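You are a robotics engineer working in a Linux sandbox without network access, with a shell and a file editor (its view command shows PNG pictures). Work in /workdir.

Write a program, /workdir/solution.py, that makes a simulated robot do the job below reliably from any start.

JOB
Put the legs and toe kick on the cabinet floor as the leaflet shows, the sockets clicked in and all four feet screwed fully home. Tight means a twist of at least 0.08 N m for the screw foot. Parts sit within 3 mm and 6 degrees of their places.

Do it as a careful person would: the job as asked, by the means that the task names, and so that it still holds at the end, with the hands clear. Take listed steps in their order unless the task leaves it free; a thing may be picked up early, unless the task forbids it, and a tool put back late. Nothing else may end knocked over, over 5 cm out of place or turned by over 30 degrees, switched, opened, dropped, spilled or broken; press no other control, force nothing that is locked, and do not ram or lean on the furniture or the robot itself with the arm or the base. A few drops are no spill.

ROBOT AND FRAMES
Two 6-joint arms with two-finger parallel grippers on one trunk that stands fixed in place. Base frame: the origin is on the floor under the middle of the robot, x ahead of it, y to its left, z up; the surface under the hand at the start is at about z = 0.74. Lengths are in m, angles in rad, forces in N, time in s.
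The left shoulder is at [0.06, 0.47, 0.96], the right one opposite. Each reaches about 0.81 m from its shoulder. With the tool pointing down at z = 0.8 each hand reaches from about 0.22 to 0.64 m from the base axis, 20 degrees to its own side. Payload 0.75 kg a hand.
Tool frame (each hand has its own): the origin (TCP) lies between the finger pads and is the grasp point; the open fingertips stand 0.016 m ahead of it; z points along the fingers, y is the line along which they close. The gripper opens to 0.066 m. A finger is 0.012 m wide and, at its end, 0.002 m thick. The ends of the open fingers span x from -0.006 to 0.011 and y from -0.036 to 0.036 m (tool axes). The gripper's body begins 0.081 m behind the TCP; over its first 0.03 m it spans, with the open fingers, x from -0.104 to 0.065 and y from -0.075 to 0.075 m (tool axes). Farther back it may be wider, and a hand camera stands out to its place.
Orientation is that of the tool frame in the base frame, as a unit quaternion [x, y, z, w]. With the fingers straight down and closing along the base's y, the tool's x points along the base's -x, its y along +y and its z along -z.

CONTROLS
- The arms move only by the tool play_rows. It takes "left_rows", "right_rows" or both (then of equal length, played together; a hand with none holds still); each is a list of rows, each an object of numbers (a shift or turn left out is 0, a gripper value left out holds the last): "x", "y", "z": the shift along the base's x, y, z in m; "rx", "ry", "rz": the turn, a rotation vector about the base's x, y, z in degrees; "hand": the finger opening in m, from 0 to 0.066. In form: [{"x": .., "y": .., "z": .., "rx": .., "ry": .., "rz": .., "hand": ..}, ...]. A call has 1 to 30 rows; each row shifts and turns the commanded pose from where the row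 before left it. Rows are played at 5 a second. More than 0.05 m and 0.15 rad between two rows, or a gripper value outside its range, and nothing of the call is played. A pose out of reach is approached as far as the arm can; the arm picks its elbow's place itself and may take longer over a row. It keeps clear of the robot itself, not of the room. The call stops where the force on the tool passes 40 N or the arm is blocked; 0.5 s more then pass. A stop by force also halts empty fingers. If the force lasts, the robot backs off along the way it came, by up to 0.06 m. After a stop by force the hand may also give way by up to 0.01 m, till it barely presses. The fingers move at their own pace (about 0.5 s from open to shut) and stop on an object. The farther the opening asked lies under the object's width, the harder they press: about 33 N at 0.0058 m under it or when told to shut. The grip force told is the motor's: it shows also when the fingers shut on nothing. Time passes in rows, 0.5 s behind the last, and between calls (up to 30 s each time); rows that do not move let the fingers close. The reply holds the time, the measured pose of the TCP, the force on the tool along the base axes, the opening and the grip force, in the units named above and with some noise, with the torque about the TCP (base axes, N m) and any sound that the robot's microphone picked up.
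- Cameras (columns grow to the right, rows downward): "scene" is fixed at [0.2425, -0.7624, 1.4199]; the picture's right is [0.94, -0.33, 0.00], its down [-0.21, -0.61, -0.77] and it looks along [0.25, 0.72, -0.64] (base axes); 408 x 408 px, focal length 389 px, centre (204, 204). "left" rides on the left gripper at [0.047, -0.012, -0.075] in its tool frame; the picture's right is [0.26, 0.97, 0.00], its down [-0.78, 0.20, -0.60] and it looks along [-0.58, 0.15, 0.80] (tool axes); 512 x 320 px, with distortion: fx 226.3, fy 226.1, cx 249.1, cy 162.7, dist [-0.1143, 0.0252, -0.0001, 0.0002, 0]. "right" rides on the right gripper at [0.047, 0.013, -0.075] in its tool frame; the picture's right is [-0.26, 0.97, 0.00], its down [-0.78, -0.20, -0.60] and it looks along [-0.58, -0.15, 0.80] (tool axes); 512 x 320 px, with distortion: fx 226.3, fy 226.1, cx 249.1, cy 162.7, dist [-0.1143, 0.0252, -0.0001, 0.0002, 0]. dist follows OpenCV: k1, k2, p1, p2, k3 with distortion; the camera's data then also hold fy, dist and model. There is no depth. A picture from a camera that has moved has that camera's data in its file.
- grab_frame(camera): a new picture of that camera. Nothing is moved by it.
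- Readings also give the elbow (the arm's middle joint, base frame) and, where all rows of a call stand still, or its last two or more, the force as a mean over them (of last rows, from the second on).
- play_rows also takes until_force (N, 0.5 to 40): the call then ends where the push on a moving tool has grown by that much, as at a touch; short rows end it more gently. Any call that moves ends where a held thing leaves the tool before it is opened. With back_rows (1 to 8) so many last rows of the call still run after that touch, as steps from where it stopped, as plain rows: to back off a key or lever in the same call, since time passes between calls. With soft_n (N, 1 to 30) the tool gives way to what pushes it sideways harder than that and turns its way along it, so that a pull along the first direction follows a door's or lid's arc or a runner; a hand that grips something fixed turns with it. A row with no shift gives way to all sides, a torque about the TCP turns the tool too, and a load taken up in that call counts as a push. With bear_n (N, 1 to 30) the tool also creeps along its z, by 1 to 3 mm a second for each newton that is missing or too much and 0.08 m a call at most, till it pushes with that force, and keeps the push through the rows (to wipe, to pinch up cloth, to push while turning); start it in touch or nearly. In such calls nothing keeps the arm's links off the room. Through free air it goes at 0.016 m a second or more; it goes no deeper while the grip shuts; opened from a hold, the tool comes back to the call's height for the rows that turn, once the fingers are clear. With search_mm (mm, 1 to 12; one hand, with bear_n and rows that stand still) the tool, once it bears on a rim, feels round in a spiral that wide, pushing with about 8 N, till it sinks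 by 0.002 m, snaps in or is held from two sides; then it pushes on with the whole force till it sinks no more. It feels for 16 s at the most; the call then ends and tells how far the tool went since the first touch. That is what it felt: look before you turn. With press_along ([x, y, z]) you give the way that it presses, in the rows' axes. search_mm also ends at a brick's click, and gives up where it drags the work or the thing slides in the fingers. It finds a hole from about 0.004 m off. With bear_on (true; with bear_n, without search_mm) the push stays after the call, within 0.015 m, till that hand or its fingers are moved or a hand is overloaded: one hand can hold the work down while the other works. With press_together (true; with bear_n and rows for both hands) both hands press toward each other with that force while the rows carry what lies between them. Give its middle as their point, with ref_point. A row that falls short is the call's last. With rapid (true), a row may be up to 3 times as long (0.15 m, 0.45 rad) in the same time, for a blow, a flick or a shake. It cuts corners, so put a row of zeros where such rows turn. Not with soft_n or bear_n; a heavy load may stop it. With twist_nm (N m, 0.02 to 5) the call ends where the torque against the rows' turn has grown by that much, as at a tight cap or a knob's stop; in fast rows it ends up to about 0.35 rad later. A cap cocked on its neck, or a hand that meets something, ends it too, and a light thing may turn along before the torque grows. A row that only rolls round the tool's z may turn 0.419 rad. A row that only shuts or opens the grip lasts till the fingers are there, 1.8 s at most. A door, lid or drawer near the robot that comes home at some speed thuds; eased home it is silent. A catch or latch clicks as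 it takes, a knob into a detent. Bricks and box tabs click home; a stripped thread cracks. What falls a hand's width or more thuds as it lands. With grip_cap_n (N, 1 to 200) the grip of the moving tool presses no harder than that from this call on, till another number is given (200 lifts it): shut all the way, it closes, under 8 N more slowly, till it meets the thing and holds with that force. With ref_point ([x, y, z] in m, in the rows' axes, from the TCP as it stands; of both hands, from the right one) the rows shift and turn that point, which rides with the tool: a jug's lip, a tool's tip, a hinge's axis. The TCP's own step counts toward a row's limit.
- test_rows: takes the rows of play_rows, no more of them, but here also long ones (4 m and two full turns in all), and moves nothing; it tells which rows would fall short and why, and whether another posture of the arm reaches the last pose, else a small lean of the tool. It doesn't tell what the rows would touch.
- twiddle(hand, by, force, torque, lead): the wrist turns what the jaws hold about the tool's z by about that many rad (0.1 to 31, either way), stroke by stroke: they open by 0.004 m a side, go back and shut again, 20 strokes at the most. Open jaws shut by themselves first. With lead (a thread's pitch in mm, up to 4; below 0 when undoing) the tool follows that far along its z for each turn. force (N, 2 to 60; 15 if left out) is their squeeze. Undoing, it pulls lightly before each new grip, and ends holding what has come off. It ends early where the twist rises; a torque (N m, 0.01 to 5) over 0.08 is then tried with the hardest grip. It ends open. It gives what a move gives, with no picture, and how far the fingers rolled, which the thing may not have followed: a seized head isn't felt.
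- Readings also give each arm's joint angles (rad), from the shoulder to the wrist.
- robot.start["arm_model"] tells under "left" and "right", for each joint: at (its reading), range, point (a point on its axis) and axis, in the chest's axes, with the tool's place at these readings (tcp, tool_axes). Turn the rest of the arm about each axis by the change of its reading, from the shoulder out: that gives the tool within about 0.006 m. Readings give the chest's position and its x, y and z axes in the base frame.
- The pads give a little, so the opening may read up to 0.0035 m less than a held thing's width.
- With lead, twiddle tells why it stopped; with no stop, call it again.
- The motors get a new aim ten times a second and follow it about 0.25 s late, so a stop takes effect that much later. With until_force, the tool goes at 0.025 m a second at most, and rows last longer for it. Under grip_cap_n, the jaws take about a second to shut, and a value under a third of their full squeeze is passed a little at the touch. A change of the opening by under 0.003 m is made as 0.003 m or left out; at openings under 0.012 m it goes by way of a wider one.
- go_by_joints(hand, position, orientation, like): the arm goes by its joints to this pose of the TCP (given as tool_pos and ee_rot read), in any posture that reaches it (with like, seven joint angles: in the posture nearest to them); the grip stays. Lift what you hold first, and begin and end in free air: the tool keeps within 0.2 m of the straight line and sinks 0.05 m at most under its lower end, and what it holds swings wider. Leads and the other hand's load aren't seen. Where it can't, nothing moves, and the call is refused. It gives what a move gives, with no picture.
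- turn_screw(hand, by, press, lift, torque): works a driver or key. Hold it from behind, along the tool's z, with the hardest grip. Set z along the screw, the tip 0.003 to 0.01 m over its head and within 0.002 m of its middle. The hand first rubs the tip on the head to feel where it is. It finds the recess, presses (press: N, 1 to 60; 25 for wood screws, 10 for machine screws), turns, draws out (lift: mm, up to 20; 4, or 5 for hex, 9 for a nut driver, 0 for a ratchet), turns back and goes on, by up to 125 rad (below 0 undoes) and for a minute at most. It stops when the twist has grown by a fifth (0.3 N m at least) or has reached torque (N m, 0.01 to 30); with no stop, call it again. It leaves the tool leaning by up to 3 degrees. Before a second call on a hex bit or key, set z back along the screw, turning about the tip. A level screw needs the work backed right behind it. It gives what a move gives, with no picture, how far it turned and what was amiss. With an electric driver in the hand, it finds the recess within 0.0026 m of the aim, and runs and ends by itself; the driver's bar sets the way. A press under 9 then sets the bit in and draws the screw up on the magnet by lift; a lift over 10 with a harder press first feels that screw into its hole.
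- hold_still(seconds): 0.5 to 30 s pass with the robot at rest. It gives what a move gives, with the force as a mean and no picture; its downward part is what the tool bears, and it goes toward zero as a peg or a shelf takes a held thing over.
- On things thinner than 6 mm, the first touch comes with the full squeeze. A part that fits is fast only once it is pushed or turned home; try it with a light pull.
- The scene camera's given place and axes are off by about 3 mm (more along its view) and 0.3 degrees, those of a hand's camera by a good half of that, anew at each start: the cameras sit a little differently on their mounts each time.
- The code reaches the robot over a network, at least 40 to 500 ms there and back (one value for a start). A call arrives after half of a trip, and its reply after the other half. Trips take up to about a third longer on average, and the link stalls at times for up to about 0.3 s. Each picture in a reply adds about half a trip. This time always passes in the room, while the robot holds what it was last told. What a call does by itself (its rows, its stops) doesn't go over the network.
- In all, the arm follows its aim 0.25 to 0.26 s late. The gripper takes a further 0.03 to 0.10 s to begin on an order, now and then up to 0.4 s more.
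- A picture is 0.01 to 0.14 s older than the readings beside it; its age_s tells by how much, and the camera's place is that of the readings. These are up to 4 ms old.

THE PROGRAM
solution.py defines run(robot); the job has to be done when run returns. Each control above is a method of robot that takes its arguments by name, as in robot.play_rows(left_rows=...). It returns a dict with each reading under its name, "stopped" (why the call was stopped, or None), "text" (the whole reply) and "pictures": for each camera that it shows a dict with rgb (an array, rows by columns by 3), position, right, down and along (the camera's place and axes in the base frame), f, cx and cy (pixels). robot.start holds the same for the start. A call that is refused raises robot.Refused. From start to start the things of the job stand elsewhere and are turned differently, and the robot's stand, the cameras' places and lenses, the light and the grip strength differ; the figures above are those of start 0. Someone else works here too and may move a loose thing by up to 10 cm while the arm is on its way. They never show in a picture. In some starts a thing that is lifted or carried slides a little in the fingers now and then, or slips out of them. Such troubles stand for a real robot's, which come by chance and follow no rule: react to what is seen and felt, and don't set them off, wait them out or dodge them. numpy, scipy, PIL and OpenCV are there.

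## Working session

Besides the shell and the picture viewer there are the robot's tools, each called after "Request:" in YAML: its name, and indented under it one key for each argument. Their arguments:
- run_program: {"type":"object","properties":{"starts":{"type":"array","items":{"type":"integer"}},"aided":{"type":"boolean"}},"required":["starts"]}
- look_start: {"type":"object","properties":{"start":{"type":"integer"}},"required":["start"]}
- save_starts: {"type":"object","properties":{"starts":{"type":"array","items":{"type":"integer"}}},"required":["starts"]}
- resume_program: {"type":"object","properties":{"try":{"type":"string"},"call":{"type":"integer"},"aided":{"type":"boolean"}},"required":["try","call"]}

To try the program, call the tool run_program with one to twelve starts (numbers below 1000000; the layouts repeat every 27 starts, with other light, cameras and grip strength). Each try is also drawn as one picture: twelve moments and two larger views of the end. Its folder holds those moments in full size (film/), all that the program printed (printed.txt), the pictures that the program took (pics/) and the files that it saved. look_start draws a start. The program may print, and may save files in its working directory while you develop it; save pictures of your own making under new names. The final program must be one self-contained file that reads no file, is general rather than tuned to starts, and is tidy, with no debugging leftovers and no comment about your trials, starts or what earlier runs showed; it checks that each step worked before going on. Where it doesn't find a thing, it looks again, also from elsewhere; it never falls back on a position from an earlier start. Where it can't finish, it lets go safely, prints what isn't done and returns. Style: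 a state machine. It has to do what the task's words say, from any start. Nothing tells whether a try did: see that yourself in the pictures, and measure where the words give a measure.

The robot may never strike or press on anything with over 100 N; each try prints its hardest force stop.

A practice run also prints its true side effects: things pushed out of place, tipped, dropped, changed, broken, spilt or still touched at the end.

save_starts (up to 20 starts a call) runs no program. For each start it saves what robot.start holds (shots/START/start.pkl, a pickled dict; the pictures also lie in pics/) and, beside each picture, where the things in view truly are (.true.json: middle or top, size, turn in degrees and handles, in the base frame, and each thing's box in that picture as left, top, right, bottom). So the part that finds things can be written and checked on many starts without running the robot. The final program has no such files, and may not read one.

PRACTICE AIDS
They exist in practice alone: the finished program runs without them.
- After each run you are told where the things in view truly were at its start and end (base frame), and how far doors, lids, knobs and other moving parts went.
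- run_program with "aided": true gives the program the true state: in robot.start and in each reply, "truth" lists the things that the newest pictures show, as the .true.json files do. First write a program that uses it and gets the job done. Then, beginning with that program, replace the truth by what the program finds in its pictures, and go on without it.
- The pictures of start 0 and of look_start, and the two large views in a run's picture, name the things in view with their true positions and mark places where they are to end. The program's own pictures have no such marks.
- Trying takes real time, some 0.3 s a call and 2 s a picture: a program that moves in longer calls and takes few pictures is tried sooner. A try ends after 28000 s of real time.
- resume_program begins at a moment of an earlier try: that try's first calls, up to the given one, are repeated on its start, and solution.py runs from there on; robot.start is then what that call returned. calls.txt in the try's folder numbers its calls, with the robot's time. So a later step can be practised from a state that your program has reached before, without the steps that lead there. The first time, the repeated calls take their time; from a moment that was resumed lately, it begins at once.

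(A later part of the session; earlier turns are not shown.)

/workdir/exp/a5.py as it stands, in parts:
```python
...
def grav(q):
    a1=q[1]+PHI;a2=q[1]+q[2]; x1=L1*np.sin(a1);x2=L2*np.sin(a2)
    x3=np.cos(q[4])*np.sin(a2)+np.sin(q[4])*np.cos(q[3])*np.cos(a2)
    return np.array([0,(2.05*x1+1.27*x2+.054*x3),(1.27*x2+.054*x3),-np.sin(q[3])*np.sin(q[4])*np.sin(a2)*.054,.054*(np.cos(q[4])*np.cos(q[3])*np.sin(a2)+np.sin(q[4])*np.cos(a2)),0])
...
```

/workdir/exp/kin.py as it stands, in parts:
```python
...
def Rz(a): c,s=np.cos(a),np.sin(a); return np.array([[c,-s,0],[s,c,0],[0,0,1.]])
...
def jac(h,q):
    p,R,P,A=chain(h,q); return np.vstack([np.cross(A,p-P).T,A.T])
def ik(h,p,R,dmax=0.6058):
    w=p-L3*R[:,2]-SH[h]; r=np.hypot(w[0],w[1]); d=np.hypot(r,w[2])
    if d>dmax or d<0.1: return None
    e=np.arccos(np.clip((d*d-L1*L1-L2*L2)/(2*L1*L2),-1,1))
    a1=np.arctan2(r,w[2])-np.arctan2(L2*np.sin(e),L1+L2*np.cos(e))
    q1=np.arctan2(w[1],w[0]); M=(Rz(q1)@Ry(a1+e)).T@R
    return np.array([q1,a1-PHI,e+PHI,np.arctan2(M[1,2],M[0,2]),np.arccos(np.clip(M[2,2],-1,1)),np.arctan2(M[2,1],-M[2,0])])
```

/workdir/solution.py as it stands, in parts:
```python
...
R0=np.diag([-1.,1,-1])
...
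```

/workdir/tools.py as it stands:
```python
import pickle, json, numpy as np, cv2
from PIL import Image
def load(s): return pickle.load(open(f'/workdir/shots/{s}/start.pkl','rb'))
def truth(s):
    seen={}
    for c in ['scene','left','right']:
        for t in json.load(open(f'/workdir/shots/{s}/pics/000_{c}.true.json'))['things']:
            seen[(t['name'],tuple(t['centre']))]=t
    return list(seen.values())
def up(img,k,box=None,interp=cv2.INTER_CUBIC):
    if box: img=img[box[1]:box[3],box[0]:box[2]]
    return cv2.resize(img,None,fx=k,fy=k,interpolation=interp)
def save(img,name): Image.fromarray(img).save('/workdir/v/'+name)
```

View /workdir/v/a.png

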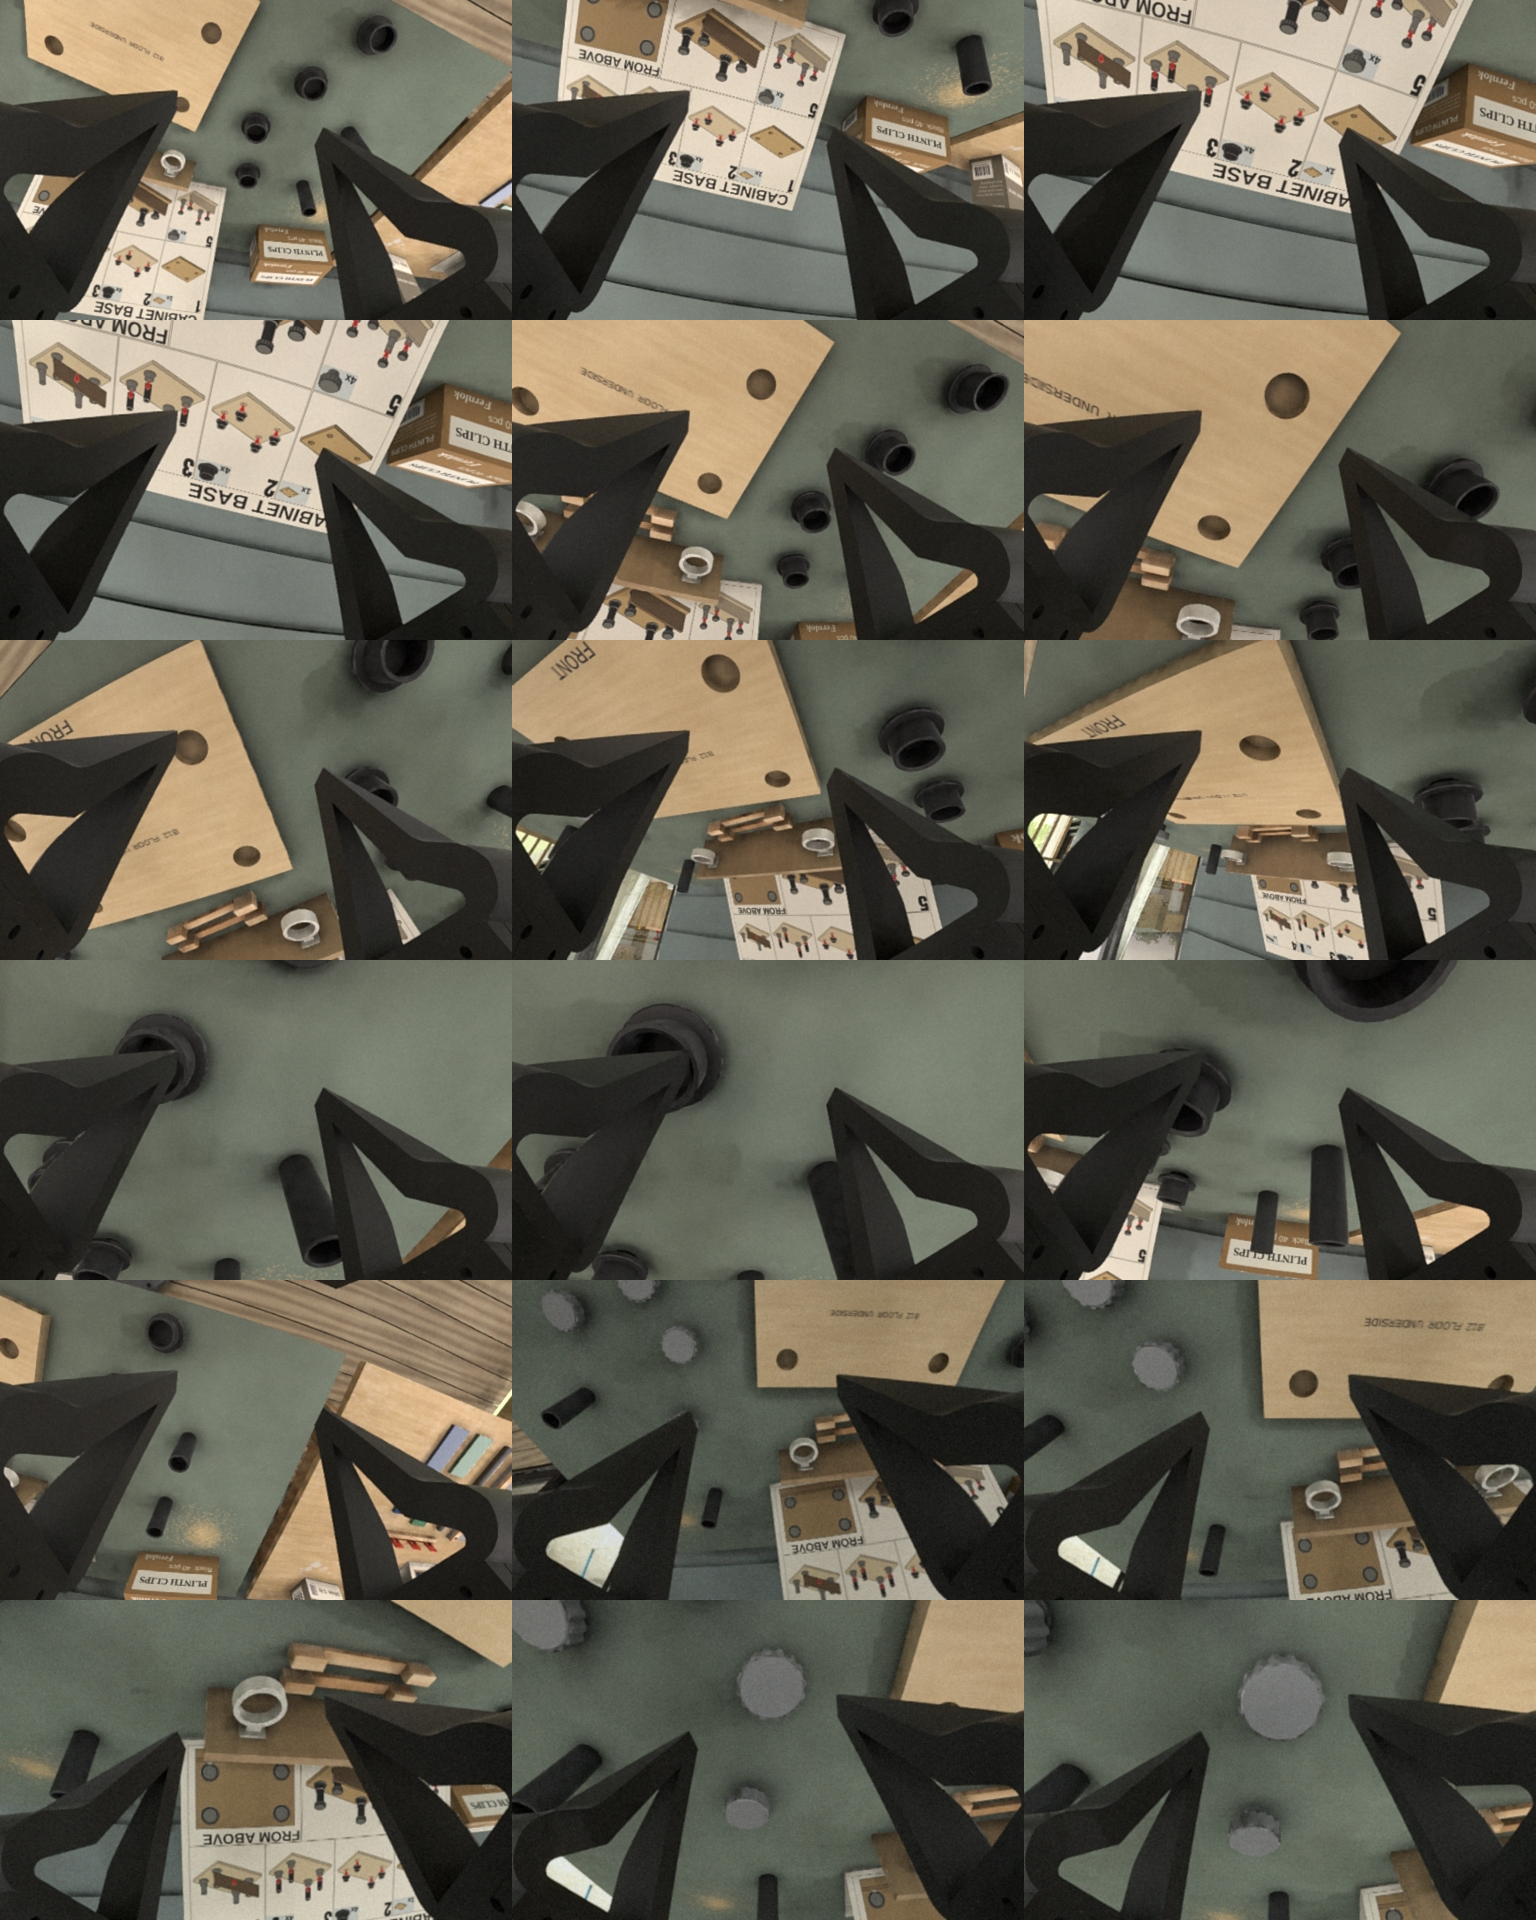

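```bash
cd /workdir && cat exp/a8.py; cat > exp/a9.py <<'E'
from tools import *
from exp.kin import *
from exp.a5 import grav
np.set_printoptions(precision=3,suppress=True,linewidth=190)
L=pickle.load(open('runs/007_start0/log.pkl','rb'))
print(L[5][2]['text'] if L[5][0]=='play_rows' else [e[0] for e in L[:10]])
print([e[2]['text'] for e in L if e[0]=='go_by_joints'][3])
for a in('left','right'):
    X=[];T=[];G=[];Dq=[];ql=None
    for i,e in enumerate(L):
        if e[0] in('play_rows','go_by_joints'): r=e[2]
        if e[0]=='cmd' and e[1]==a:
            qc=ik(a,*e[2]); q=ik(a,np.array(r[a+'_tool_pos']),Rot.from_quat(r[a+'_ee_rot']).as_matrix())
            F=np.r_[r.get(a+'_mean force',r[a+'_contact_force']),r[a+'_moment']]
            if ql is not None: X.append(q-qc); T.append(jac(a,q).T@F); G.append(grav(q)); Dq.append(qc-ql)
            ql=qc
    X,T,G,Dq=map(np.array,(X,T,G,Dq))
    for j in range(6):
        A=np.c_[X[:,j],np.ones(len(X)),G[:,j]]; c=np.linalg.lstsq(A,T[:,j],rcond=None)[0]; 
        m=np.abs(Dq[:,j])>.1; s=np.sign(Dq[m,j]); g=G[m,j]
        B=np.c_[np.ones(m.sum()),g,s,s*np.abs(g)]; d=np.linalg.lstsq(B,X[m,j],rcond=None)[0]
        print(a,j,'tau=',c,'res',(A@c-T[:,j]).std().round(3),'| lag mrad',d*1e3,'res',((B@d-X[m,j]).std()*1e3).round(1))
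E
python exp/a9.py
```

```text
from tools import *
from exp.kin import *
from exp.a5 import grav,rv
import sys
f=lambda v:' '.join('%5.0f'%x for x in v)
L=pickle.load(open(sys.argv[1]+'/log.pkl','rb'))
for a in ('left',):
    path=[]
    for i,e in enumerate(L):
        if e[0]=='sync' and e[1]==a: p,R=e[2]; path+=[ik(a,p,R)]*3
        if e[0]=='play_rows' and a+'_rows' in e[1]:
            for r in e[1][a+'_rows']:
                if len(r)>1: p=p+[r.get(k,0) for k in'xyz']; R=rv(np.radians([r.get(k,0) for k in('rx','ry','rz')]))@R; path.append(ik(a,p,R))
        if e[0]=='cmd' and e[1]==a:
            r=[x for x in L[i-2:i] if isinstance(x[2],dict)][-1][2]; pm,Rm=np.array(r[a+'_tool_pos']),Rot.from_quat(r[a+'_ee_rot']).as_matrix(); q=ik(a,pm,Rm); A=Rz(q[0]).T
            print('q3 %.2f'%q[2],'last',f((path[-1]-path[-2])*1e3),'| dq',f((q-path[-1])*1e3),'| rad,tan,z',f(A@(pm-p)*1e3),'rot',f(A@Rot.from_matrix(Rm@R.T).as_rotvec()*1e3),'F',f(A@r[a+'_contact_force']))
clock: 9.0
left_tool_pos: [0.477, 0.4729, 0.895]
left_ee_rot: [0.31, 0.917, 0.081, 0.236]
left_contact_force: [-9.9, -2.3, 2.9]
left_mean force: [-10.99, -1.21, 1.89]
left_moment: [0.05, 0.41, -0.06]
left_opening: 0.0661
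left_finger_force: 0.0
left_joint angles: [-0.007, 0.082, 0.0, 2.15, -0.003, 0.405, -0.656]
left_elbow: [0.1441, 0.471, 1.2541]
right_tool_pos: [0.2998, -0.3994, 0.9945]
right_ee_rot: [0.0, 1.0, -0.003, -0.012]
right_contact_force: [8.3, 3.2, 1.0]
right_mean force: [8.27, 3.72, 1.55]
right_moment: [-0.05, 0.23, -0.06]
right_opening: 0.0661
right_finger_force: 0.1
right_joint angles: [0.286, -0.316, 0.0, 2.121, 0.0, 1.363, 0.286]
right_elbow: [0.0251, -0.48, 1.2643]
left joints allow a turn about the tool's z of: [2.443, -3.665]
chest position: [0.0001, -0.0001, 0.9601]
chest axes: [[1.0, 0.0, 0.0], [0.0, 1.0, 0.0], [0.0, 0.0, 1.0]]
clock: 76.7
left_tool_pos: [0.3139, 0.065, 0.9045]
left_ee_rot: [0.738, 0.674, 0.001, -0.005]
left_contact_force: [-10.3, 16.5, -1.9]
left_moment: [-0.32, -0.22, 0.04]
left_opening: 0.0661
left_finger_force: 0.1
left_joint angles: [1.011, 0.494, 0.0, 1.388, 0.0, 1.272, -0.651]
left_elbow: [0.163, 0.305, 1.1959]
right_tool_pos: [0.2994, -0.4, 0.9963]
right_ee_rot: [0.001, 1.0, -0.003, -0.008]
right_contact_force: [2.1, -0.1, -0.1]
right_moment: [0.03, 0.02, -0.02]
right_opening: 0.0661
right_finger_force: 0.2
right_joint angles: [0.284, -0.326, 0.0, 2.124, -0.002, 1.361, 0.284]
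right_elbow: [0.022, -0.481, 1.263]
chest position: [0.0001, -0.0001, 0.9601]
chest axes: [[1.0, 0.0, 0.0], [0.0, 1.0, 0.0], [0.0, 0.0, 1.0]]
left 0 tau= [36.331  0.031  0.   ] res 0.25 | lag mrad [-1.149  0.    -3.261  0.   ] res 2.7
left 1 tau= [-18.791  -0.112   2.061] res 0.702 | lag mrad [  1.776  26.825  -8.466 -12.129] res 7.1
left 2 tau= [263.394 -28.637  79.875] res 3.052 | lag mrad [-10.447  47.17    8.664 -40.02 ] res 5.8
left 3 tau= [  -0.119    0.005 -154.476] res 0.12 | lag mrad [0. 0. 0. 0.] res nan
left 4 tau= [-129.087    1.32   -16.247] res 2.706 | lag mrad [  0.834 -27.26   -2.653 -99.723] res 6.1
left 5 tau= [2.906 0.01  0.   ] res 0.042 | lag mrad [-2.393  0.    -3.282  0.   ] res 6.2
right 0 tau= [25.782  0.069  0.   ] res 0.197 | lag mrad [-0.616  0.    -2.593  0.   ] res 3.0
right 1 tau= [-31.358  -1.017   4.062] res 0.674 | lag mrad [  6.208  18.712  -8.351 -10.477] res 8.7
right 2 tau= [287.136 -30.654  80.695] res 2.563 | lag mrad [ -29.594  104.337   31.943 -106.746] res 7.5
right 3 tau= [  9.179   0.021 178.182] res 0.133 | lag mrad [0. 0. 0. 0.] res nan
right 4 tau= [-265.823    0.047   21.648] res 2.842 | lag mrad [ -1.291 151.346  -4.478 258.428] res 5.0
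right 5 tau= [ 3.722 -0.     0.   ] res 0.041 | lag mrad [-0.326  0.    -4.315  0.   ] res 4.2
numpy/_core/_methods.py:222: RuntimeWarning: Degrees of freedom <= 0 for slice
  ret = _var(a, axis=axis, dtype=dtype, out=out, ddof=ddof,
numpy/_core/_methods.py:180: RuntimeWarning: invalid value encountered in divide
  arrmean = um.true_divide(arrmean, div, out=arrmean,
numpy/_core/_methods.py:214: RuntimeWarning: invalid value encountered in scalar divide
  ret = ret.dtype.type(ret / rcount)
```

```bash
cd /workdir && python -c "
from tools import *
np.set_printoptions(precision=4,suppress=True,linewidth=190)
s=load(0); print(s.keys()); print(s['arm_model']['left'])
for i in range(0,40,3):
    s=load(i); T=truth(i)
    print(i,s['chest position'],sorted({t['foot_top_z'][0] for t in T}),s['left_tool_pos'],s['right_tool_pos'],s['left_ee_rot'],s['right_ee_rot'],s['arm_model']['left']['joints'][0]['point'] if 'joints' in s['arm_model']['left'] else '')
"
```

```text
dict_keys(['stopped', 'text', 'clock', 'left_tool_pos', 'left_ee_rot', 'left_contact_force', 'left_moment', 'left_opening', 'left_finger_force', 'left_joint angles', 'left_elbow', 'right_tool_pos', 'right_ee_rot', 'right_contact_force', 'right_moment', 'right_opening', 'right_finger_force', 'right_joint angles', 'right_elbow', 'chest position', 'chest axes', 'pictures', 'arm_model'])
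{'at': [0.70791, 0.12758, 0.0, 1.44059, -0.00052, 1.58371, 0.70633], 'range': [[-3.05433, 3.05433], [-1.81514, 1.22173], [0.0, 0.0], [0.03491, 3.10669], [-3.05433, 3.05433], [-1.8326, 2.19911], [-3.05433, 3.05433]], 'point': [[0.06, 0.47, -0.0481], [0.06, 0.47, 0.0], [0.06, 0.47, 0.0], [0.1339, 0.4068, 0.29], [0.2858, 0.2767, 0.2905], [0.3618, 0.2117, 0.2908], [0.361, 0.2124, 0.1861]], 'axis': [[0.0, 0.0, -1.0], [0.6502, 0.7597, 0.0], [0.0, 0.0, 0.0], [0.6502, 0.7597, 0.0], [-0.7597, 0.6502, -0.0027], [0.6502, 0.7597, 0.0005], [0.0074, -0.007, 0.9999]], 'slides': [False, False, False, False, False, False, False], 'tcp': [0.3604, 0.2131, 0.0911], 'tool_axes': [[-1.0, 0.0008, 0.0067], [0.0008, 1.0, 0.007], [-0.0067, 0.007, -1.0]]}
0 [0.0001, -0.0001, 0.9601] [0.74] [0.3603, 0.2131, 1.0511] [0.2806, -0.0733, 1.0467] [0.0, 1.0, 0.003, -0.003] [-0.001, 1.0, -0.004, -0.004] 
3 [-0.0, -0.0, 0.96] [0.74] [0.3668, 0.2015, 1.0422] [0.3418, -0.0914, 0.9876] [0.001, 1.0, 0.005, -0.004] [0.0, 1.0, -0.005, -0.003] 
6 [0.0, -0.0001, 0.96] [0.74] [0.3464, 0.0743, 1.0117] [0.413, -0.3643, 0.9858] [0.001, 1.0, 0.005, -0.003] [0.0, 1.0, -0.002, -0.005] 
9 [0.0002, 0.0001, 0.9598] [0.74] [0.3231, 0.1462, 1.0289] [0.3152, -0.1625, 1.0631] [0.001, 1.0, 0.005, -0.004] [-0.001, 1.0, -0.004, -0.004] 
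12 [0.0, 0.0001, 0.9601] [0.74] [0.3538, 0.2238, 1.061] [0.3452, -0.0779, 1.0168] [0.001, 1.0, 0.004, -0.004] [-0.001, 1.0, -0.005, -0.004] 
15 [-0.0, 0.0, 0.9601] [0.74] [0.3391, 0.1017, 0.9903] [0.3647, -0.2039, 0.9912] [0.001, 1.0, 0.004, -0.004] [0.0, 1.0, -0.004, -0.004] 
18 [-0.0001, 0.0, 0.96] [0.74] [0.281, 0.0749, 1.0534] [0.3173, -0.1584, 1.0412] [0.001, 1.0, 0.005, -0.003] [0.001, 1.0, -0.005, -0.003] 
21 [0.0001, 0.0002, 0.9601] [0.74] [0.33, 0.1301, 1.0031] [0.3277, -0.1353, 1.0313] [0.0, 1.0, 0.005, -0.003] [0.0, 1.0, -0.005, -0.004] 
24 [0.0001, 0.0001, 0.9599] [0.74] [0.3345, 0.1163, 1.0474] [0.3749, -0.1851, 1.0066] [0.001, 1.0, 0.005, -0.003] [0.0, 1.0, -0.004, -0.004] 
27 [0.0, 0.0001, 0.9601] [0.74] [0.3212, 0.151, 1.0476] [0.3403, -0.0972, 1.032] [0.001, 1.0, 0.004, -0.003] [-0.001, 1.0, -0.005, -0.005] 
30 [-0.0, -0.0, 0.96] [0.74] [0.3755, 0.1837, 0.9861] [0.2825, -0.0661, 1.0668] [0.0, 1.0, 0.004, -0.004] [0.0, 1.0, -0.005, -0.003] 
33 [-0.0, -0.0001, 0.9599] [0.74] [0.3743, 0.6541, 1.0469] [0.4191, -0.25, 0.987] [0.0, 1.0, -0.009, -0.017] [0.0, 1.0, -0.003, -0.004] 
36 [0.0001, 0.0001, 0.96] [0.74] [0.2752, 0.0935, 1.0729] [0.3081, -0.1749, 1.074] [0.0, 1.0, 0.006, -0.003] [0.0, 1.0, -0.004, -0.003] 
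39 [-0.0001, -0.0001, 0.9599] [0.74] [0.426, 0.2542, 0.9764] [0.3499, -0.0513, 1.0122] [0.0, 1.0, 0.003, -0.005] [-0.001, 1.0, -0.005, -0.003] 
```

```bash
cd /workdir && python -c "
from tools import *
from exp.kin import *
H=np.array([[-.11,-.05],[.11,-.05],[-.11,.08],[.11,.08]])
S=np.array([[.06,.47],[.06,-.47]])
def rr(c,y): 
    P=c+H@Rz(y)[:2,:2].T; d=np.linalg.norm(P[:,None]-S,axis=2); return d.min(1),d.argmin(1)
for s in range(27):
    f=[t for t in truth(s) if t['name']=='cabinet floor'][0]; c=np.array(f['centre'][:2]); y=np.radians(f['yaw'])
    d,a=rr(c,y)
    best=min((rr(c+.045*np.array([np.cos(t),np.sin(t)]),y)[0].max(),t) for t in np.arange(0,6.28,.1))
    need=min((m for m in np.arange(0,.2,.005) if min(rr(c+m*np.array([np.cos(t),np.sin(t)]),y)[0].max() for t in np.arange(0,6.28,.1))<.58))
    print(s,d.round(3),a,'best with 4.5cm %.3f'%best[0],'need for .58: %.3f'%need)
"
```

```text
0 [0.449 0.494 0.562 0.558] [0 1 0 1] best with 4.5cm 0.528 need for .58: 0.000
1 [0.448 0.493 0.551 0.573] [0 1 0 1] best with 4.5cm 0.532 need for .58: 0.000
2 [0.552 0.462 0.649 0.563] [0 1 0 1] best with 4.5cm 0.604 need for .58: 0.070
3 [0.443 0.48  0.535 0.57 ] [0 1 0 1] best with 4.5cm 0.526 need for .58: 0.000
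4 [0.432 0.594 0.512 0.633] [1 1 0 0] best with 4.5cm 0.588 need for .58: 0.055
5 [0.482 0.465 0.566 0.567] [0 1 0 1] best with 4.5cm 0.534 need for .58: 0.000
6 [0.521 0.421 0.603 0.523] [0 1 0 1] best with 4.5cm 0.558 need for .58: 0.025
7 [0.523 0.378 0.613 0.495] [1 1 1 1] best with 4.5cm 0.568 need for .58: 0.035
8 [0.482 0.526 0.584 0.621] [0 1 0 1] best with 4.5cm 0.576 need for .58: 0.045
9 [0.52  0.44  0.604 0.544] [0 1 0 1] best with 4.5cm 0.559 need for .58: 0.025
10 [0.462 0.561 0.569 0.652] [0 1 0 1] best with 4.5cm 0.607 need for .58: 0.075
11 [0.51  0.438 0.591 0.542] [0 1 0 1] best with 4.5cm 0.546 need for .58: 0.015
12 [0.444 0.484 0.54  0.57 ] [0 1 0 1] best with 4.5cm 0.526 need for .58: 0.000
13 [0.409 0.551 0.505 0.646] [0 1 0 1] best with 4.5cm 0.601 need for .58: 0.070
14 [0.506 0.44  0.599 0.533] [0 1 0 1] best with 4.5cm 0.554 need for .58: 0.020
15 [0.558 0.465 0.668 0.551] [0 1 0 1] best with 4.5cm 0.623 need for .58: 0.090
16 [0.536 0.428 0.619 0.533] [0 1 0 1] best with 4.5cm 0.574 need for .58: 0.040
17 [0.556 0.486 0.652 0.591] [0 1 0 1] best with 4.5cm 0.607 need for .58: 0.075
18 [0.554 0.404 0.648 0.5  ] [0 1 0 1] best with 4.5cm 0.603 need for .58: 0.070
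19 [0.521 0.397 0.601 0.498] [0 1 0 1] best with 4.5cm 0.556 need for .58: 0.025
20 [0.538 0.418 0.622 0.522] [0 1 0 1] best with 4.5cm 0.577 need for .58: 0.045
21 [0.432 0.427 0.508 0.516] [0 1 0 1] best with 4.5cm 0.483 need for .58: 0.000
22 [0.51  0.432 0.604 0.524] [0 1 0 1] best with 4.5cm 0.559 need for .58: 0.025
23 [0.479 0.445 0.574 0.531] [0 1 0 1] best with 4.5cm 0.529 need for .58: 0.000
24 [0.474 0.468 0.558 0.568] [0 1 0 1] best with 4.5cm 0.530 need for .58: 0.000
25 [0.42  0.57  0.527 0.658] [1 1 0 1] best with 4.5cm 0.613 need for .58: 0.080
26 [0.529 0.408 0.615 0.507] [0 1 0 1] best with 4.5cm 0.570 need for .58: 0.040
```

```bash
mkdir -p /workdir/src && cd /workdir && cat > exp/m1.py <<'E'
import numpy as np, cv2, pickle, time
from scipy.spatial.transform import Rotation
np.set_printoptions(precision=1,suppress=True,linewidth=170)
TABLE=0.74; TOP=0.758
UPPER_ARM=float(np.hypot(0.05955,0.3)); ELBOW_SET=float(np.arctan2(0.05955,0.3)); FOREARM=0.3; HAND=0.1997
DOWN=np.diag([-1.,1,-1])
def rot_z(a): c,s=np.cos(a),np.sin(a); return np.array([[c,-s,0],[s,c,0],[0,0,1.]])
def rot_y(a): c,s=np.cos(a),np.sin(a); return np.array([[c,0,s],[0,1,0],[-s,0,c]])
def rot_x(a): c,s=np.cos(a),np.sin(a); return np.array([[1,0,0],[0,c,-s],[0,s,c]])
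def turn(v): return cv2.Rodrigues(np.asarray(v,float))[0]
def turn_of(R): return Rotation.from_matrix(R).as_rotvec()
def load_of(q):
    a1=q[1]+ELBOW_SET;a2=q[1]+q[2]; x1=UPPER_ARM*np.sin(a1);x2=FOREARM*np.sin(a2)
    x3=np.cos(q[4])*np.sin(a2)+np.sin(q[4])*np.cos(q[3])*np.cos(a2)
    return np.array([0,(2.05*x1+1.27*x2+.054*x3),(1.27*x2+.054*x3),-np.sin(q[3])*np.sin(q[4])*np.sin(a2),(np.cos(q[4])*np.cos(q[3])*np.sin(a2)+np.sin(q[4])*np.cos(a2)),0])
NONE=np.zeros(23)
class Kin:
    def __init__(s,side): s.sh=np.array([.06,.47*side,.96]); s.e=np.zeros(23)
    def bend(s,q,e):
        g=load_of(q); return e[:6]+np.r_[0,e[6]*(g[1]-.6),e[7]*(g[2]-.35),e[8]*g[3],e[9]*g[4],0]
    def fk(s,q,e=None):
        e=s.e if e is None else e; q=q+s.bend(q,e); A=turn([e[12],e[13],0])@rot_z(q[0]); B=A@rot_y(q[1]+ELBOW_SET); C=A@rot_y(q[1]+q[2]); F=C@rot_z(q[3])@rot_y(q[4])@rot_z(q[5])
        return s.sh+e[14:17]+(UPPER_ARM+e[10])*B[:,2]+(FOREARM+e[11])*C[:,2]+HAND*F[:,2],F
    def ik(s,p,R,e=None):
        e=s.e if e is None else e; B=turn([e[12],e[13],0]).T; R=B@R; w=B@(p-s.sh-e[14:17])-HAND*R[:,2]; l1,l2=UPPER_ARM+e[10],FOREARM+e[11]
        c=(w@w-l1*l1-l2*l2)/(2*l1*l2)
        if abs(c)>1: return None
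        b=np.arccos(c); a=np.arctan2(np.hypot(w[0],w[1]),w[2])-np.arctan2(l2*np.sin(b),l1+l2*np.cos(b)); q1=np.arctan2(w[1],w[0]); M=(rot_z(q1)@rot_y(a+b)).T@R
        t=np.array([q1,a-ELBOW_SET,b+ELBOW_SET,np.arctan2(M[1,2],M[0,2]),np.arccos(np.clip(M[2,2],-1,1)),np.arctan2(M[2,1],-M[2,0])])
        return t-s.bend(t-s.bend(t,e),e)
    def jac(s,q):
        p,R=s.fk(q); J=[]
        for d in np.eye(6)*1e-4:
            p2,R2=s.fk(q+d); J.append(np.r_[p2-p,turn_of(R2@R.T)]/1e-4)
        return np.array(J).T
LOG=[]
class Rec:
    def __init__(s,r): s.r=r; s.start=r.start; s.Refused=r.Refused; LOG.append(('start',{},r.start))
    def __getattr__(s,n):
        def f(**k):
            r=getattr(s.r,n)(**k); LOG.append((n,k,r)); return r
        return f
def dump(): pickle.dump(LOG,open('log.pkl','wb'))
def sag(q): g=load_of(q); return np.array([0,.004+.023*g[1],.007,0,0,0])
def play_of(q): g=load_of(q); return np.array([.003,.008+.011*g[1],.006,.004,.005,.004])
class Arm:
    def __init__(s,robot,name):
        s.r=robot; s.n=name; s.k=Kin(1 if name=='left' else -1); s.note(robot.start); s.aim=s.q-sag(s.q); s.slack=np.zeros(6)
    def note(s,r):
        s.rep=r; s.q=s.k.ik(np.array(r[s.n+'_tool_pos']),Rotation.from_quat(r[s.n+'_ee_rot']).as_matrix(),NONE); s.p,s.R=s.k.fk(s.q)
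        s.open=r[s.n+'_opening']; s.F=np.array(r.get(s.n+'_mean force',r[s.n+'_contact_force']))
    def sync(s):
        p,R=s.k.fk(s.aim,NONE); s.note(s.r.go_by_joints(hand=s.n,position=p.tolist(),orientation=Rotation.from_matrix(R).as_quat().tolist()))
    def play(s,aims,hand=None,still=0,**kw):
        rows=[];ends=[]; q0=s.aim; p0,R0=s.k.fk(q0,NONE)
        for q1 in aims:
            p1,R1=s.k.fk(q1,NONE); n=int(max(1,np.ceil(np.linalg.norm(p1-p0)/.045),np.ceil(np.linalg.norm(turn_of(R1@R0.T))/.135)))
            for i in range(1,n+1):
                q=q0+(q1-q0)*i/n; p,R=s.k.fk(q,NONE); rows.append(dict(zip(('x','y','z','rx','ry','rz'),np.r_[p-p0,np.degrees(turn_of(R@R0.T))].tolist()))); ends.append(q); p0,R0=p,R
            q0=q1
        for _ in range(still): rows.append({'x':0.}); ends.append(q0)
        if hand is not None: rows[0]['hand']=hand
        for i in range(0,len(rows),30):
            r=s.r.play_rows(**{s.n+'_rows':rows[i:i+30]},**kw); s.note(r)
            if r['stopped']: s.aim=s.q.copy(); s.slack=np.zeros(6); return r['stopped']
            for q in ends[i:i+30]:
                h=play_of(q); s.slack=np.clip(s.slack+(q+sag(q))-(s.aim+sag(s.aim)),-h,h); s.aim=q
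    def line(s,p,R,step=.03):
        rv=turn_of(R@s.R.T); n=int(max(1,np.ceil(np.linalg.norm(p-s.p)/step),np.ceil(np.linalg.norm(rv)/.12)))
        Q=[s.k.ik(s.p+(p-s.p)*t,turn(rv*t)@s.R) for t in np.arange(1,n+1)/n]
        assert all(q is not None for q in Q),'reach'
        return Q
    def follow(s,Q,gain=.85,**kw):
        aims=[];q0=s.q;aim=s.aim;sl=s.slack
        for q in Q:
            d=q-q0; h=play_of(q); want=np.where(np.abs(d)>.0015,np.sign(d)*h,sl); go=np.abs(d)>.0015
            aim=aim+d*go+(want-sl)*gain-(sag(q)-sag(q0)); sl=want; q0=np.where(go,q,q0); aims.append(aim)
        r=s.play(aims,**kw)
        if not r: s.slack=sl
        return r
    def move(s,p,R,step=.03,**kw): return s.follow(s.line(np.array(p,float),R,step),**kw)
    def miss(s,p,R): return np.r_[(s.p-p)*1e3,turn_of(s.R@R.T)*1e3]
    def settle(s,p,R,n=4,tol=.0008,show=False):
        p=np.array(p,float); g=s.k.ik(p,R)
        for i in range(n):
            m=s.miss(p,R)
            if show: print('   settle',i,m,'dq',(s.q-g)*1e3)
            if np.linalg.norm(m[:2])<tol*1e3 and abs(m[2])<2.5e3*tol and np.linalg.norm(m[3:])<15: break
            s.follow([g],still=1)
    def grip(s,w,**kw): return s.play([],hand=w,still=3,**kw)
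    def say(s,t=''):
        r=s.rep; x=[l for l in r['text'].split('\n') if not l.startswith(('left_','right_','chest','clock','left j','right j'))]
        print(t,'t',r['clock'],'p',s.p*1e3,'F',s.F,'M',np.array(r[s.n+'_moment'])*100,'open %.1f'%(s.open*1e3),r[s.n+'_finger_force'],x if x else '')
    def snap(s): LOG.append(('pose',s.n,(s.p,s.R))); return s.r.grab_frame(camera=s.n)
def things(r,n): return [t for t in r['truth'] if t['name']==n]
def holes(f): return np.array(f['centre'][:2])+np.array([[-.11,-.05],[.11,-.05],[-.11,.08],[.11,.08]])@rot_z(np.radians(f['yaw']))[:2,:2].T
def setup(robot,start):
    r=Rec(robot); TH=pickle.load(open('/workdir/exp/th.pkl','rb')); A=[]
    for n in('left','right'):
        a=Arm(r,n); a.k.e=TH[start,n][0][:23]; a.note(r.start); a.sync(); A.append(a)
    return r,*A
def tool(arm,xy,tilt=0.,spin=0.):
    az=np.arctan2(xy[1]-arm.k.sh[1],xy[0]-arm.k.sh[0]); return rot_z(az)@rot_y(-tilt)@rot_z(spin)@DOWN
E
cat > exp/e5.py <<'E'
def run(robot):
    try:
        r,L,Rr=setup(robot,0); Hs=holes(things(r.start,'cabinet floor')[0]); print(Hs*1e3)
        Rr.move([.3,-.35,1.0],DOWN)
        s=np.array([.403,.329]); R=tool(L,s,0,0)
        L.move([*s,.90],R); print(L.miss([*s,.90],R)); L.move([*s,.82],R); L.settle([*s,.81],R,show=True); L.snap()
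        L.move([*s,.778],R,step=.01); L.settle([*s,.775],R,show=True); L.say('down'); L.snap()
        L.grip(0.); L.say('grip'); L.snap()
        L.move([*s,.86],R); L.say('up'); L.snap()
        h=Hs[0]; R=tool(L,h)
        L.move([*h,.86],R); L.snap(); L.move([*h,.81],R); L.settle([*h,.80],R,show=True); L.snap(); L.say('over')
        g=np.r_[h,.80]
        for i in range(14):
            p,Rc=L.k.fk(L.aim); st=L.play([L.k.ik(p-[0,0,.005],Rc)],still=2); L.say('push %d %s'%(i,st))
            if st: break
        L.snap(); L.grip(.066); L.say('open'); L.move([*h,.90],R); L.snap(); r.grab_frame(camera='scene')
    finally: dump()
E
cat exp/m1.py exp/e5.py > solution.py
```

```text
(no output)
```

Request:
run_program:
  starts: [0]
  aided: true

```text
start 0: the program ran to its end; ended at 45 s after 34 calls; force stops 1, the hardest at 40 N; side effects: none; picture: runs/008_start0/film.png
truly, at the start (base frame, m): cabinet floor middle [0.408, 0.037, 0.749], turned -101.0 degrees; cabinet leg middle [0.629, 0.429, 0.782], turned -72.0 degrees; cabinet leg middle [0.47, 0.452, 0.782], turned -34.0 degrees; cabinet leg middle [0.721, -0.28, 0.782], turned -111.0 degrees; cabinet leg middle [0.453, -0.429, 0.782], turned 62.0 degrees; toe kick middle [0.617, 0.027, 0.781], turned 88.0 degrees; leg socket middle [0.403, 0.329, 0.76], turned 139.0 degrees; leg socket middle [0.627, 0.292, 0.76], turned 30.0 degrees; leg socket middle [0.302, 0.388, 0.76], turned -102.0 degrees; leg socket middle [0.511, 0.27, 0.76], turned -166.0 degrees; screw foot middle [0.532, -0.268, 0.757], turned -169.0 degrees; screw foot middle [0.332, -0.361, 0.757], turned -41.0 degrees; screw foot middle [0.413, -0.222, 0.757], turned -118.0 degrees; screw foot middle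 [0.329, -0.244, 0.757], turned -93.0 degrees
truly, at the end (base frame, m): cabinet floor middle [0.411, 0.03, 0.749], turned -101.0 degrees; cabinet leg middle [0.629, 0.429, 0.782], turned -72.0 degrees; cabinet leg middle [0.721, -0.28, 0.782], turned -111.0 degrees; cabinet leg middle [0.453, -0.429, 0.782], turned 62.0 degrees; toe kick middle [0.617, 0.027, 0.781], turned 88.0 degrees; leg socket middle [0.383, 0.147, 0.768], turned 117.0 degrees; leg socket middle [0.627, 0.292, 0.76], turned 30.0 degrees; leg socket middle [0.511, 0.27, 0.76], turned -166.0 degrees; screw foot middle [0.532, -0.268, 0.757], turned -169.0 degrees; screw foot middle [0.332, -0.361, 0.757], turned -41.0 degrees; screw foot middle [0.413, -0.222, 0.757], turned -118.0 degrees; screw foot middle [0.329, -0.244, 0.757], turned -93.0 degrees; leaflet middle [0.802, 0.056, 0.873], turned -87.0 degrees
[[379.9 154.5]
 [337.9 -61.4]
 [507.5 129.7]
 [465.5 -86.2]]
[ 0.6 -0.9  2.  -5.1 -4.8  5.9]
   settle 0 [ 0.3  0.9 11.7 -0.2 -4.8 -9.6] dq [  1.5 -29.4  -3.1   2.2  28.    9.7]
   settle 1 [-0.7 -0.2 -1.4  5.   4.2  6.3] dq [ -3.    4.7  -1.5   4.4   2.6 -12.3]
   settle 0 [ 0.2 -0.8  3.3 -3.6 -1.4 -3.5] dq [-0.3 -8.4 -0.6 -4.4  6.4  6.6]
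   settle 1 [-0.4  1.1 -0.8  4.6  0.8  0.5] dq [ 0.3  1.5  1.3  6.2 -0.4 -5.1]
   settle 2 [-0.3  0.7 -0.8 -2.8  2.6  0.7] dq [ 3.3  1.6  1.2 -5.5 -1.4  6.9]
down t 15.3 p [402.7 329.7 774.2] F [ 7.6 -3.1 -4.2] M [17. 36. -8.] open 66.1 0.1 
grip t 17.6 p [403.1 329.7 774.3] F [ 7.8 -3.  -1.1] M [ 9. 43.  6.] open 38.8 33.7 
up t 19.7 p [400.2 329.5 854.2] F [ 0.3  1.4 -9.2] M [-23. -31.   6.] open 38.8 33.3 
   settle 0 [ 0.2 -2.1 10.8 -6.   0.5 -4.4] dq [ -1.1 -18.8  -9.6  -5.7  24.7   6.7]
   settle 1 [-0.3 -0.5 -1.6  0.7 -2.3  5.5] dq [-2.2  2.9  1.3  2.7 -5.4 -9.4]
over t 25.6 p [379.6 154.  798.4] F [ 3.2 -1.3  5.1] M [24. 35.  2.] open 38.8 32.5 
push 0 None t 27.6 p [379.3 153.9 793.2] F [-0.1  0.7  5.2] M [26. 37.  3.] open 38.8 33.0 
push 1 None t 29.1 p [379.3 154.5 788. ] F [-3.6  4.   5.3] M [32. 32. -3.] open 38.8 33.2 
push 2 None t 30.7 p [379.6 154.5 783.2] F [-1.6  2.7  5.3] M [29. 34.  5.] open 38.8 33.1 
push 3 None t 32.2 p [379.8 154.2 782.6] F [-4.   4.5 11.2] M [23. 41. -1.] open 38.8 33.0 
push 4 None t 33.6 p [381.4 152.9 782.4] F [-2.9  3.7 17.9] M [35. 41. -6.] open 38.8 33.3 
push 5 None t 35.1 p [382.2 152.5 781. ] F [-7.6  8.3 23.4] M [37. 46. -8.] open 38.8 33.4 ['heard: snap']
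push 6 None t 36.6 p [383.4 151.1 780.3] F [-7.8  8.6 27.6] M [ 30.  52. -12.] open 38.8 32.8 
push 7 None t 38.1 p [384.7 149.6 779.2] F [-9.8 10.4 31.4] M [ 25.  42. -13.] open 38.8 33.2 
push 8 stopped in row 3 (left hand): the force on the tool passed its limit at 40 N (the readings are from after the stop); the commanded pose is now the measured one t 39.8 p [385.5 148.7 778.5] F [-11.2  11.6  34.3] M [-34. -45.  -5.] open 38.8 32.3 ['stops so far: 1, the hardest at 40 N', 'stopped in row 3 (left hand): the force on the tool passed its limit at 40 N (the readings are from after the stop); the commanded pose is now the measured one']
open t 42.1 p [387.2 149.4 778.7] F [ 3.7 -2.2  0.7] M [ 31.  24. -11.] open 65.8 0.1 ['stops so far: 1, the hardest at 40 N']
```

```bash
cd /workdir && cat > sheet.py <<'E'
import sys,glob
from tools import *
d=glob.glob('/workdir/runs/%s*'%sys.argv[1])[0]; fs=sorted(glob.glob(d+'/pics/*.png'),key=lambda f:int(f.split('/')[-1].split('_')[0]))[3:]
if len(sys.argv)>2: fs=eval('fs['+sys.argv[2]+']') if ':' in sys.argv[2] else [fs[int(i)] for i in sys.argv[2].split(',')]
ims=[]
for f in fs:
    im=np.array(Image.open(f).convert('RGB'))
    if im.shape[0]!=320: im=np.pad(cv2.resize(im,(320,320)),((0,0),(0,192),(0,0)))
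    im=(255*(im/255.)**.7).astype(np.uint8); cv2.putText(im,f.split('/')[-1][:-4],(4,14),0,.5,(255,255,0),1); ims.append(im)
while len(ims)%3: ims.append(ims[0]*0)
save(np.vstack([np.hstack(ims[i:i+3]) for i in range(0,len(ims),3)]),'a.png')
E
python sheet.py 008
```

```text
(no output)
```

View /workdir/v/a.png

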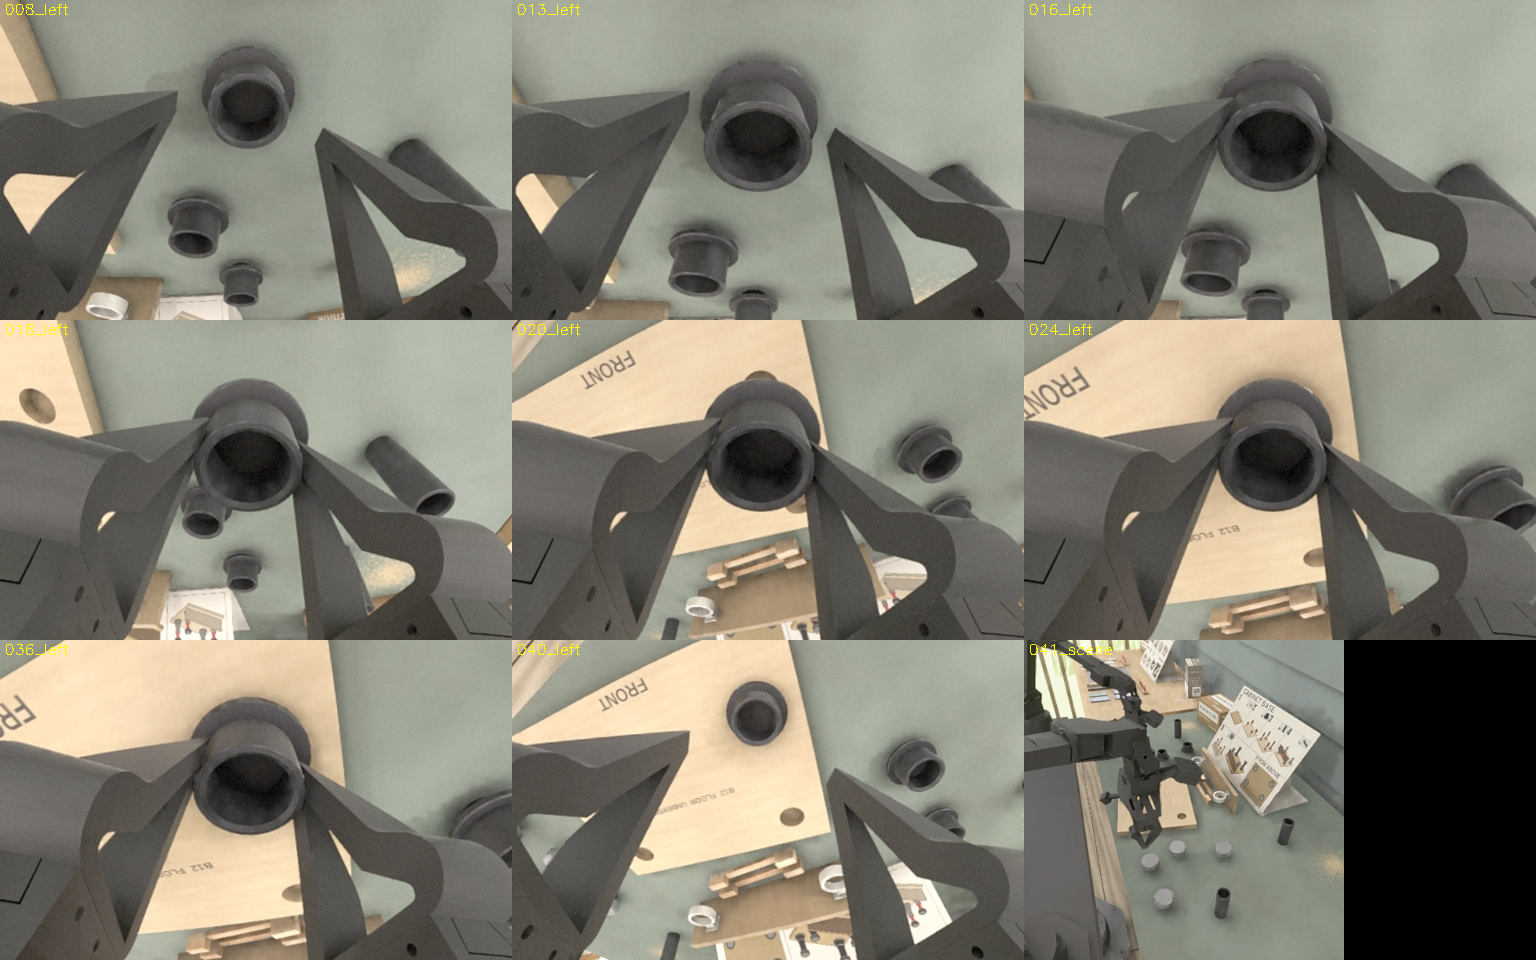

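```bash
cd /workdir && cat >> exp/m1.py <<'E'
STIFF=1.5*np.array([43,265,227,10.4,37,10.4])
def press(a,forces,show=True,stop_at_snap=False):
    J=a.k.jac(a.q); d=(J.T@[0,0,-1,0,0,0])/STIFF; q0=a.aim.copy()
    for f in forces:
        st=a.play([q0+d*f],still=1)
        if show: a.say('  press %g'%f)
        if st or (stop_at_snap and 'heard' in a.rep['text']): break
    if not st: a.play([q0],still=1); a.say('  relaxed')
def pick(a,xy,z,tilt=0.,spin=0.,hi=.92):
    R=tool(a,xy,tilt,spin); a.move([*xy,hi],R,hand=.066); a.move([*xy,z+.035],R); a.settle([*xy,z+.03],R,n=2)
    a.move([*xy,z],R,step=.01); a.settle([*xy,z],R,n=2); a.grip(0.); a.say('grip'); a.snap(); off=a.p-[*xy,z]; a.move([*xy,hi],R); return off
def tr(a,name,near):
    r=a.snap(); T=things(r,name); t=min(T,key=lambda t:np.linalg.norm(np.array(t['centre'][:2])-near[:2])); return t
def over(a,xy,z,tilt=0.,spin=0.,hi=.92):
    R=tool(a,xy,tilt,spin); a.move([*xy,hi],R); a.move([*xy,z+.015],R); a.settle([*xy,z+.01],R,n=2); a.settle([*xy,z],R,n=3); a.say('over'); return R
E
cat > exp/e6.py <<'E'
def run(robot):
    try:
        r,L,Rr=setup(robot,0); Hs=holes(things(r.start,'cabinet floor')[0]); print(Hs*1e3)
        pick(Rr,[.413,-.222],.771); st=[.35,0.0]; R=over(Rr,st,.795); Rr.move([*st,.786],R,still=1); Rr.say('set'); Rr.grip(.066); Rr.move([*st,.9],R); print(tr(Rr,'screw foot',st))
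        Rr.move([.3,-.35,1.0],DOWN)
        pick(L,[.403,.329],.775); h=Hs[0]+[.002,0]; R=over(L,h,.797); L.move([*h,.783],R,step=.005,still=1); L.say('in')
        press(L,[5,10,15,20,25,30],stop_at_snap=True); L.grip(.066); L.move([*h,.92],R); t=tr(L,'leg socket',h); print(t,things(LOG[-1][2],'cabinet floor')); h=np.array(t['centre'][:2])
        pick(L,[.47,.452],.81); R=over(L,h,.865); print(tr(L,'cabinet leg',h))
        for z in (.855,.85,.845,.84,.835): L.move([*h,z],R,still=1); L.say('leg %g'%z)
        press(L,[5,10,15,20,25,30],stop_at_snap=True); L.grip(.066); L.move([*h,.95],R); t=tr(L,'cabinet leg',h); print(t); h=np.array(t['centre'][:2]); top=t['foot_top_z'][1]
        t=tr(L,'screw foot',st); pick(L,t['centre'][:2],.789,hi=.95); R=over(L,h,top+.036,hi=.95); print(tr(L,'screw foot',h))
        for dz in (.03,.026,.022,.018): L.move([*h,top+dz],R,still=1); L.say('foot %g'%dz)
        print(tr(L,'screw foot',h))
        for i in range(8):
            L.note(r.twiddle(hand='left',by=3.14,force=15,torque=.12,lead=3.)); L.say('twiddle'); print(tr(L,'screw foot',h))
    finally: dump()
E
cat exp/m1.py exp/e6.py > solution.py
```

```text
(no output)
```

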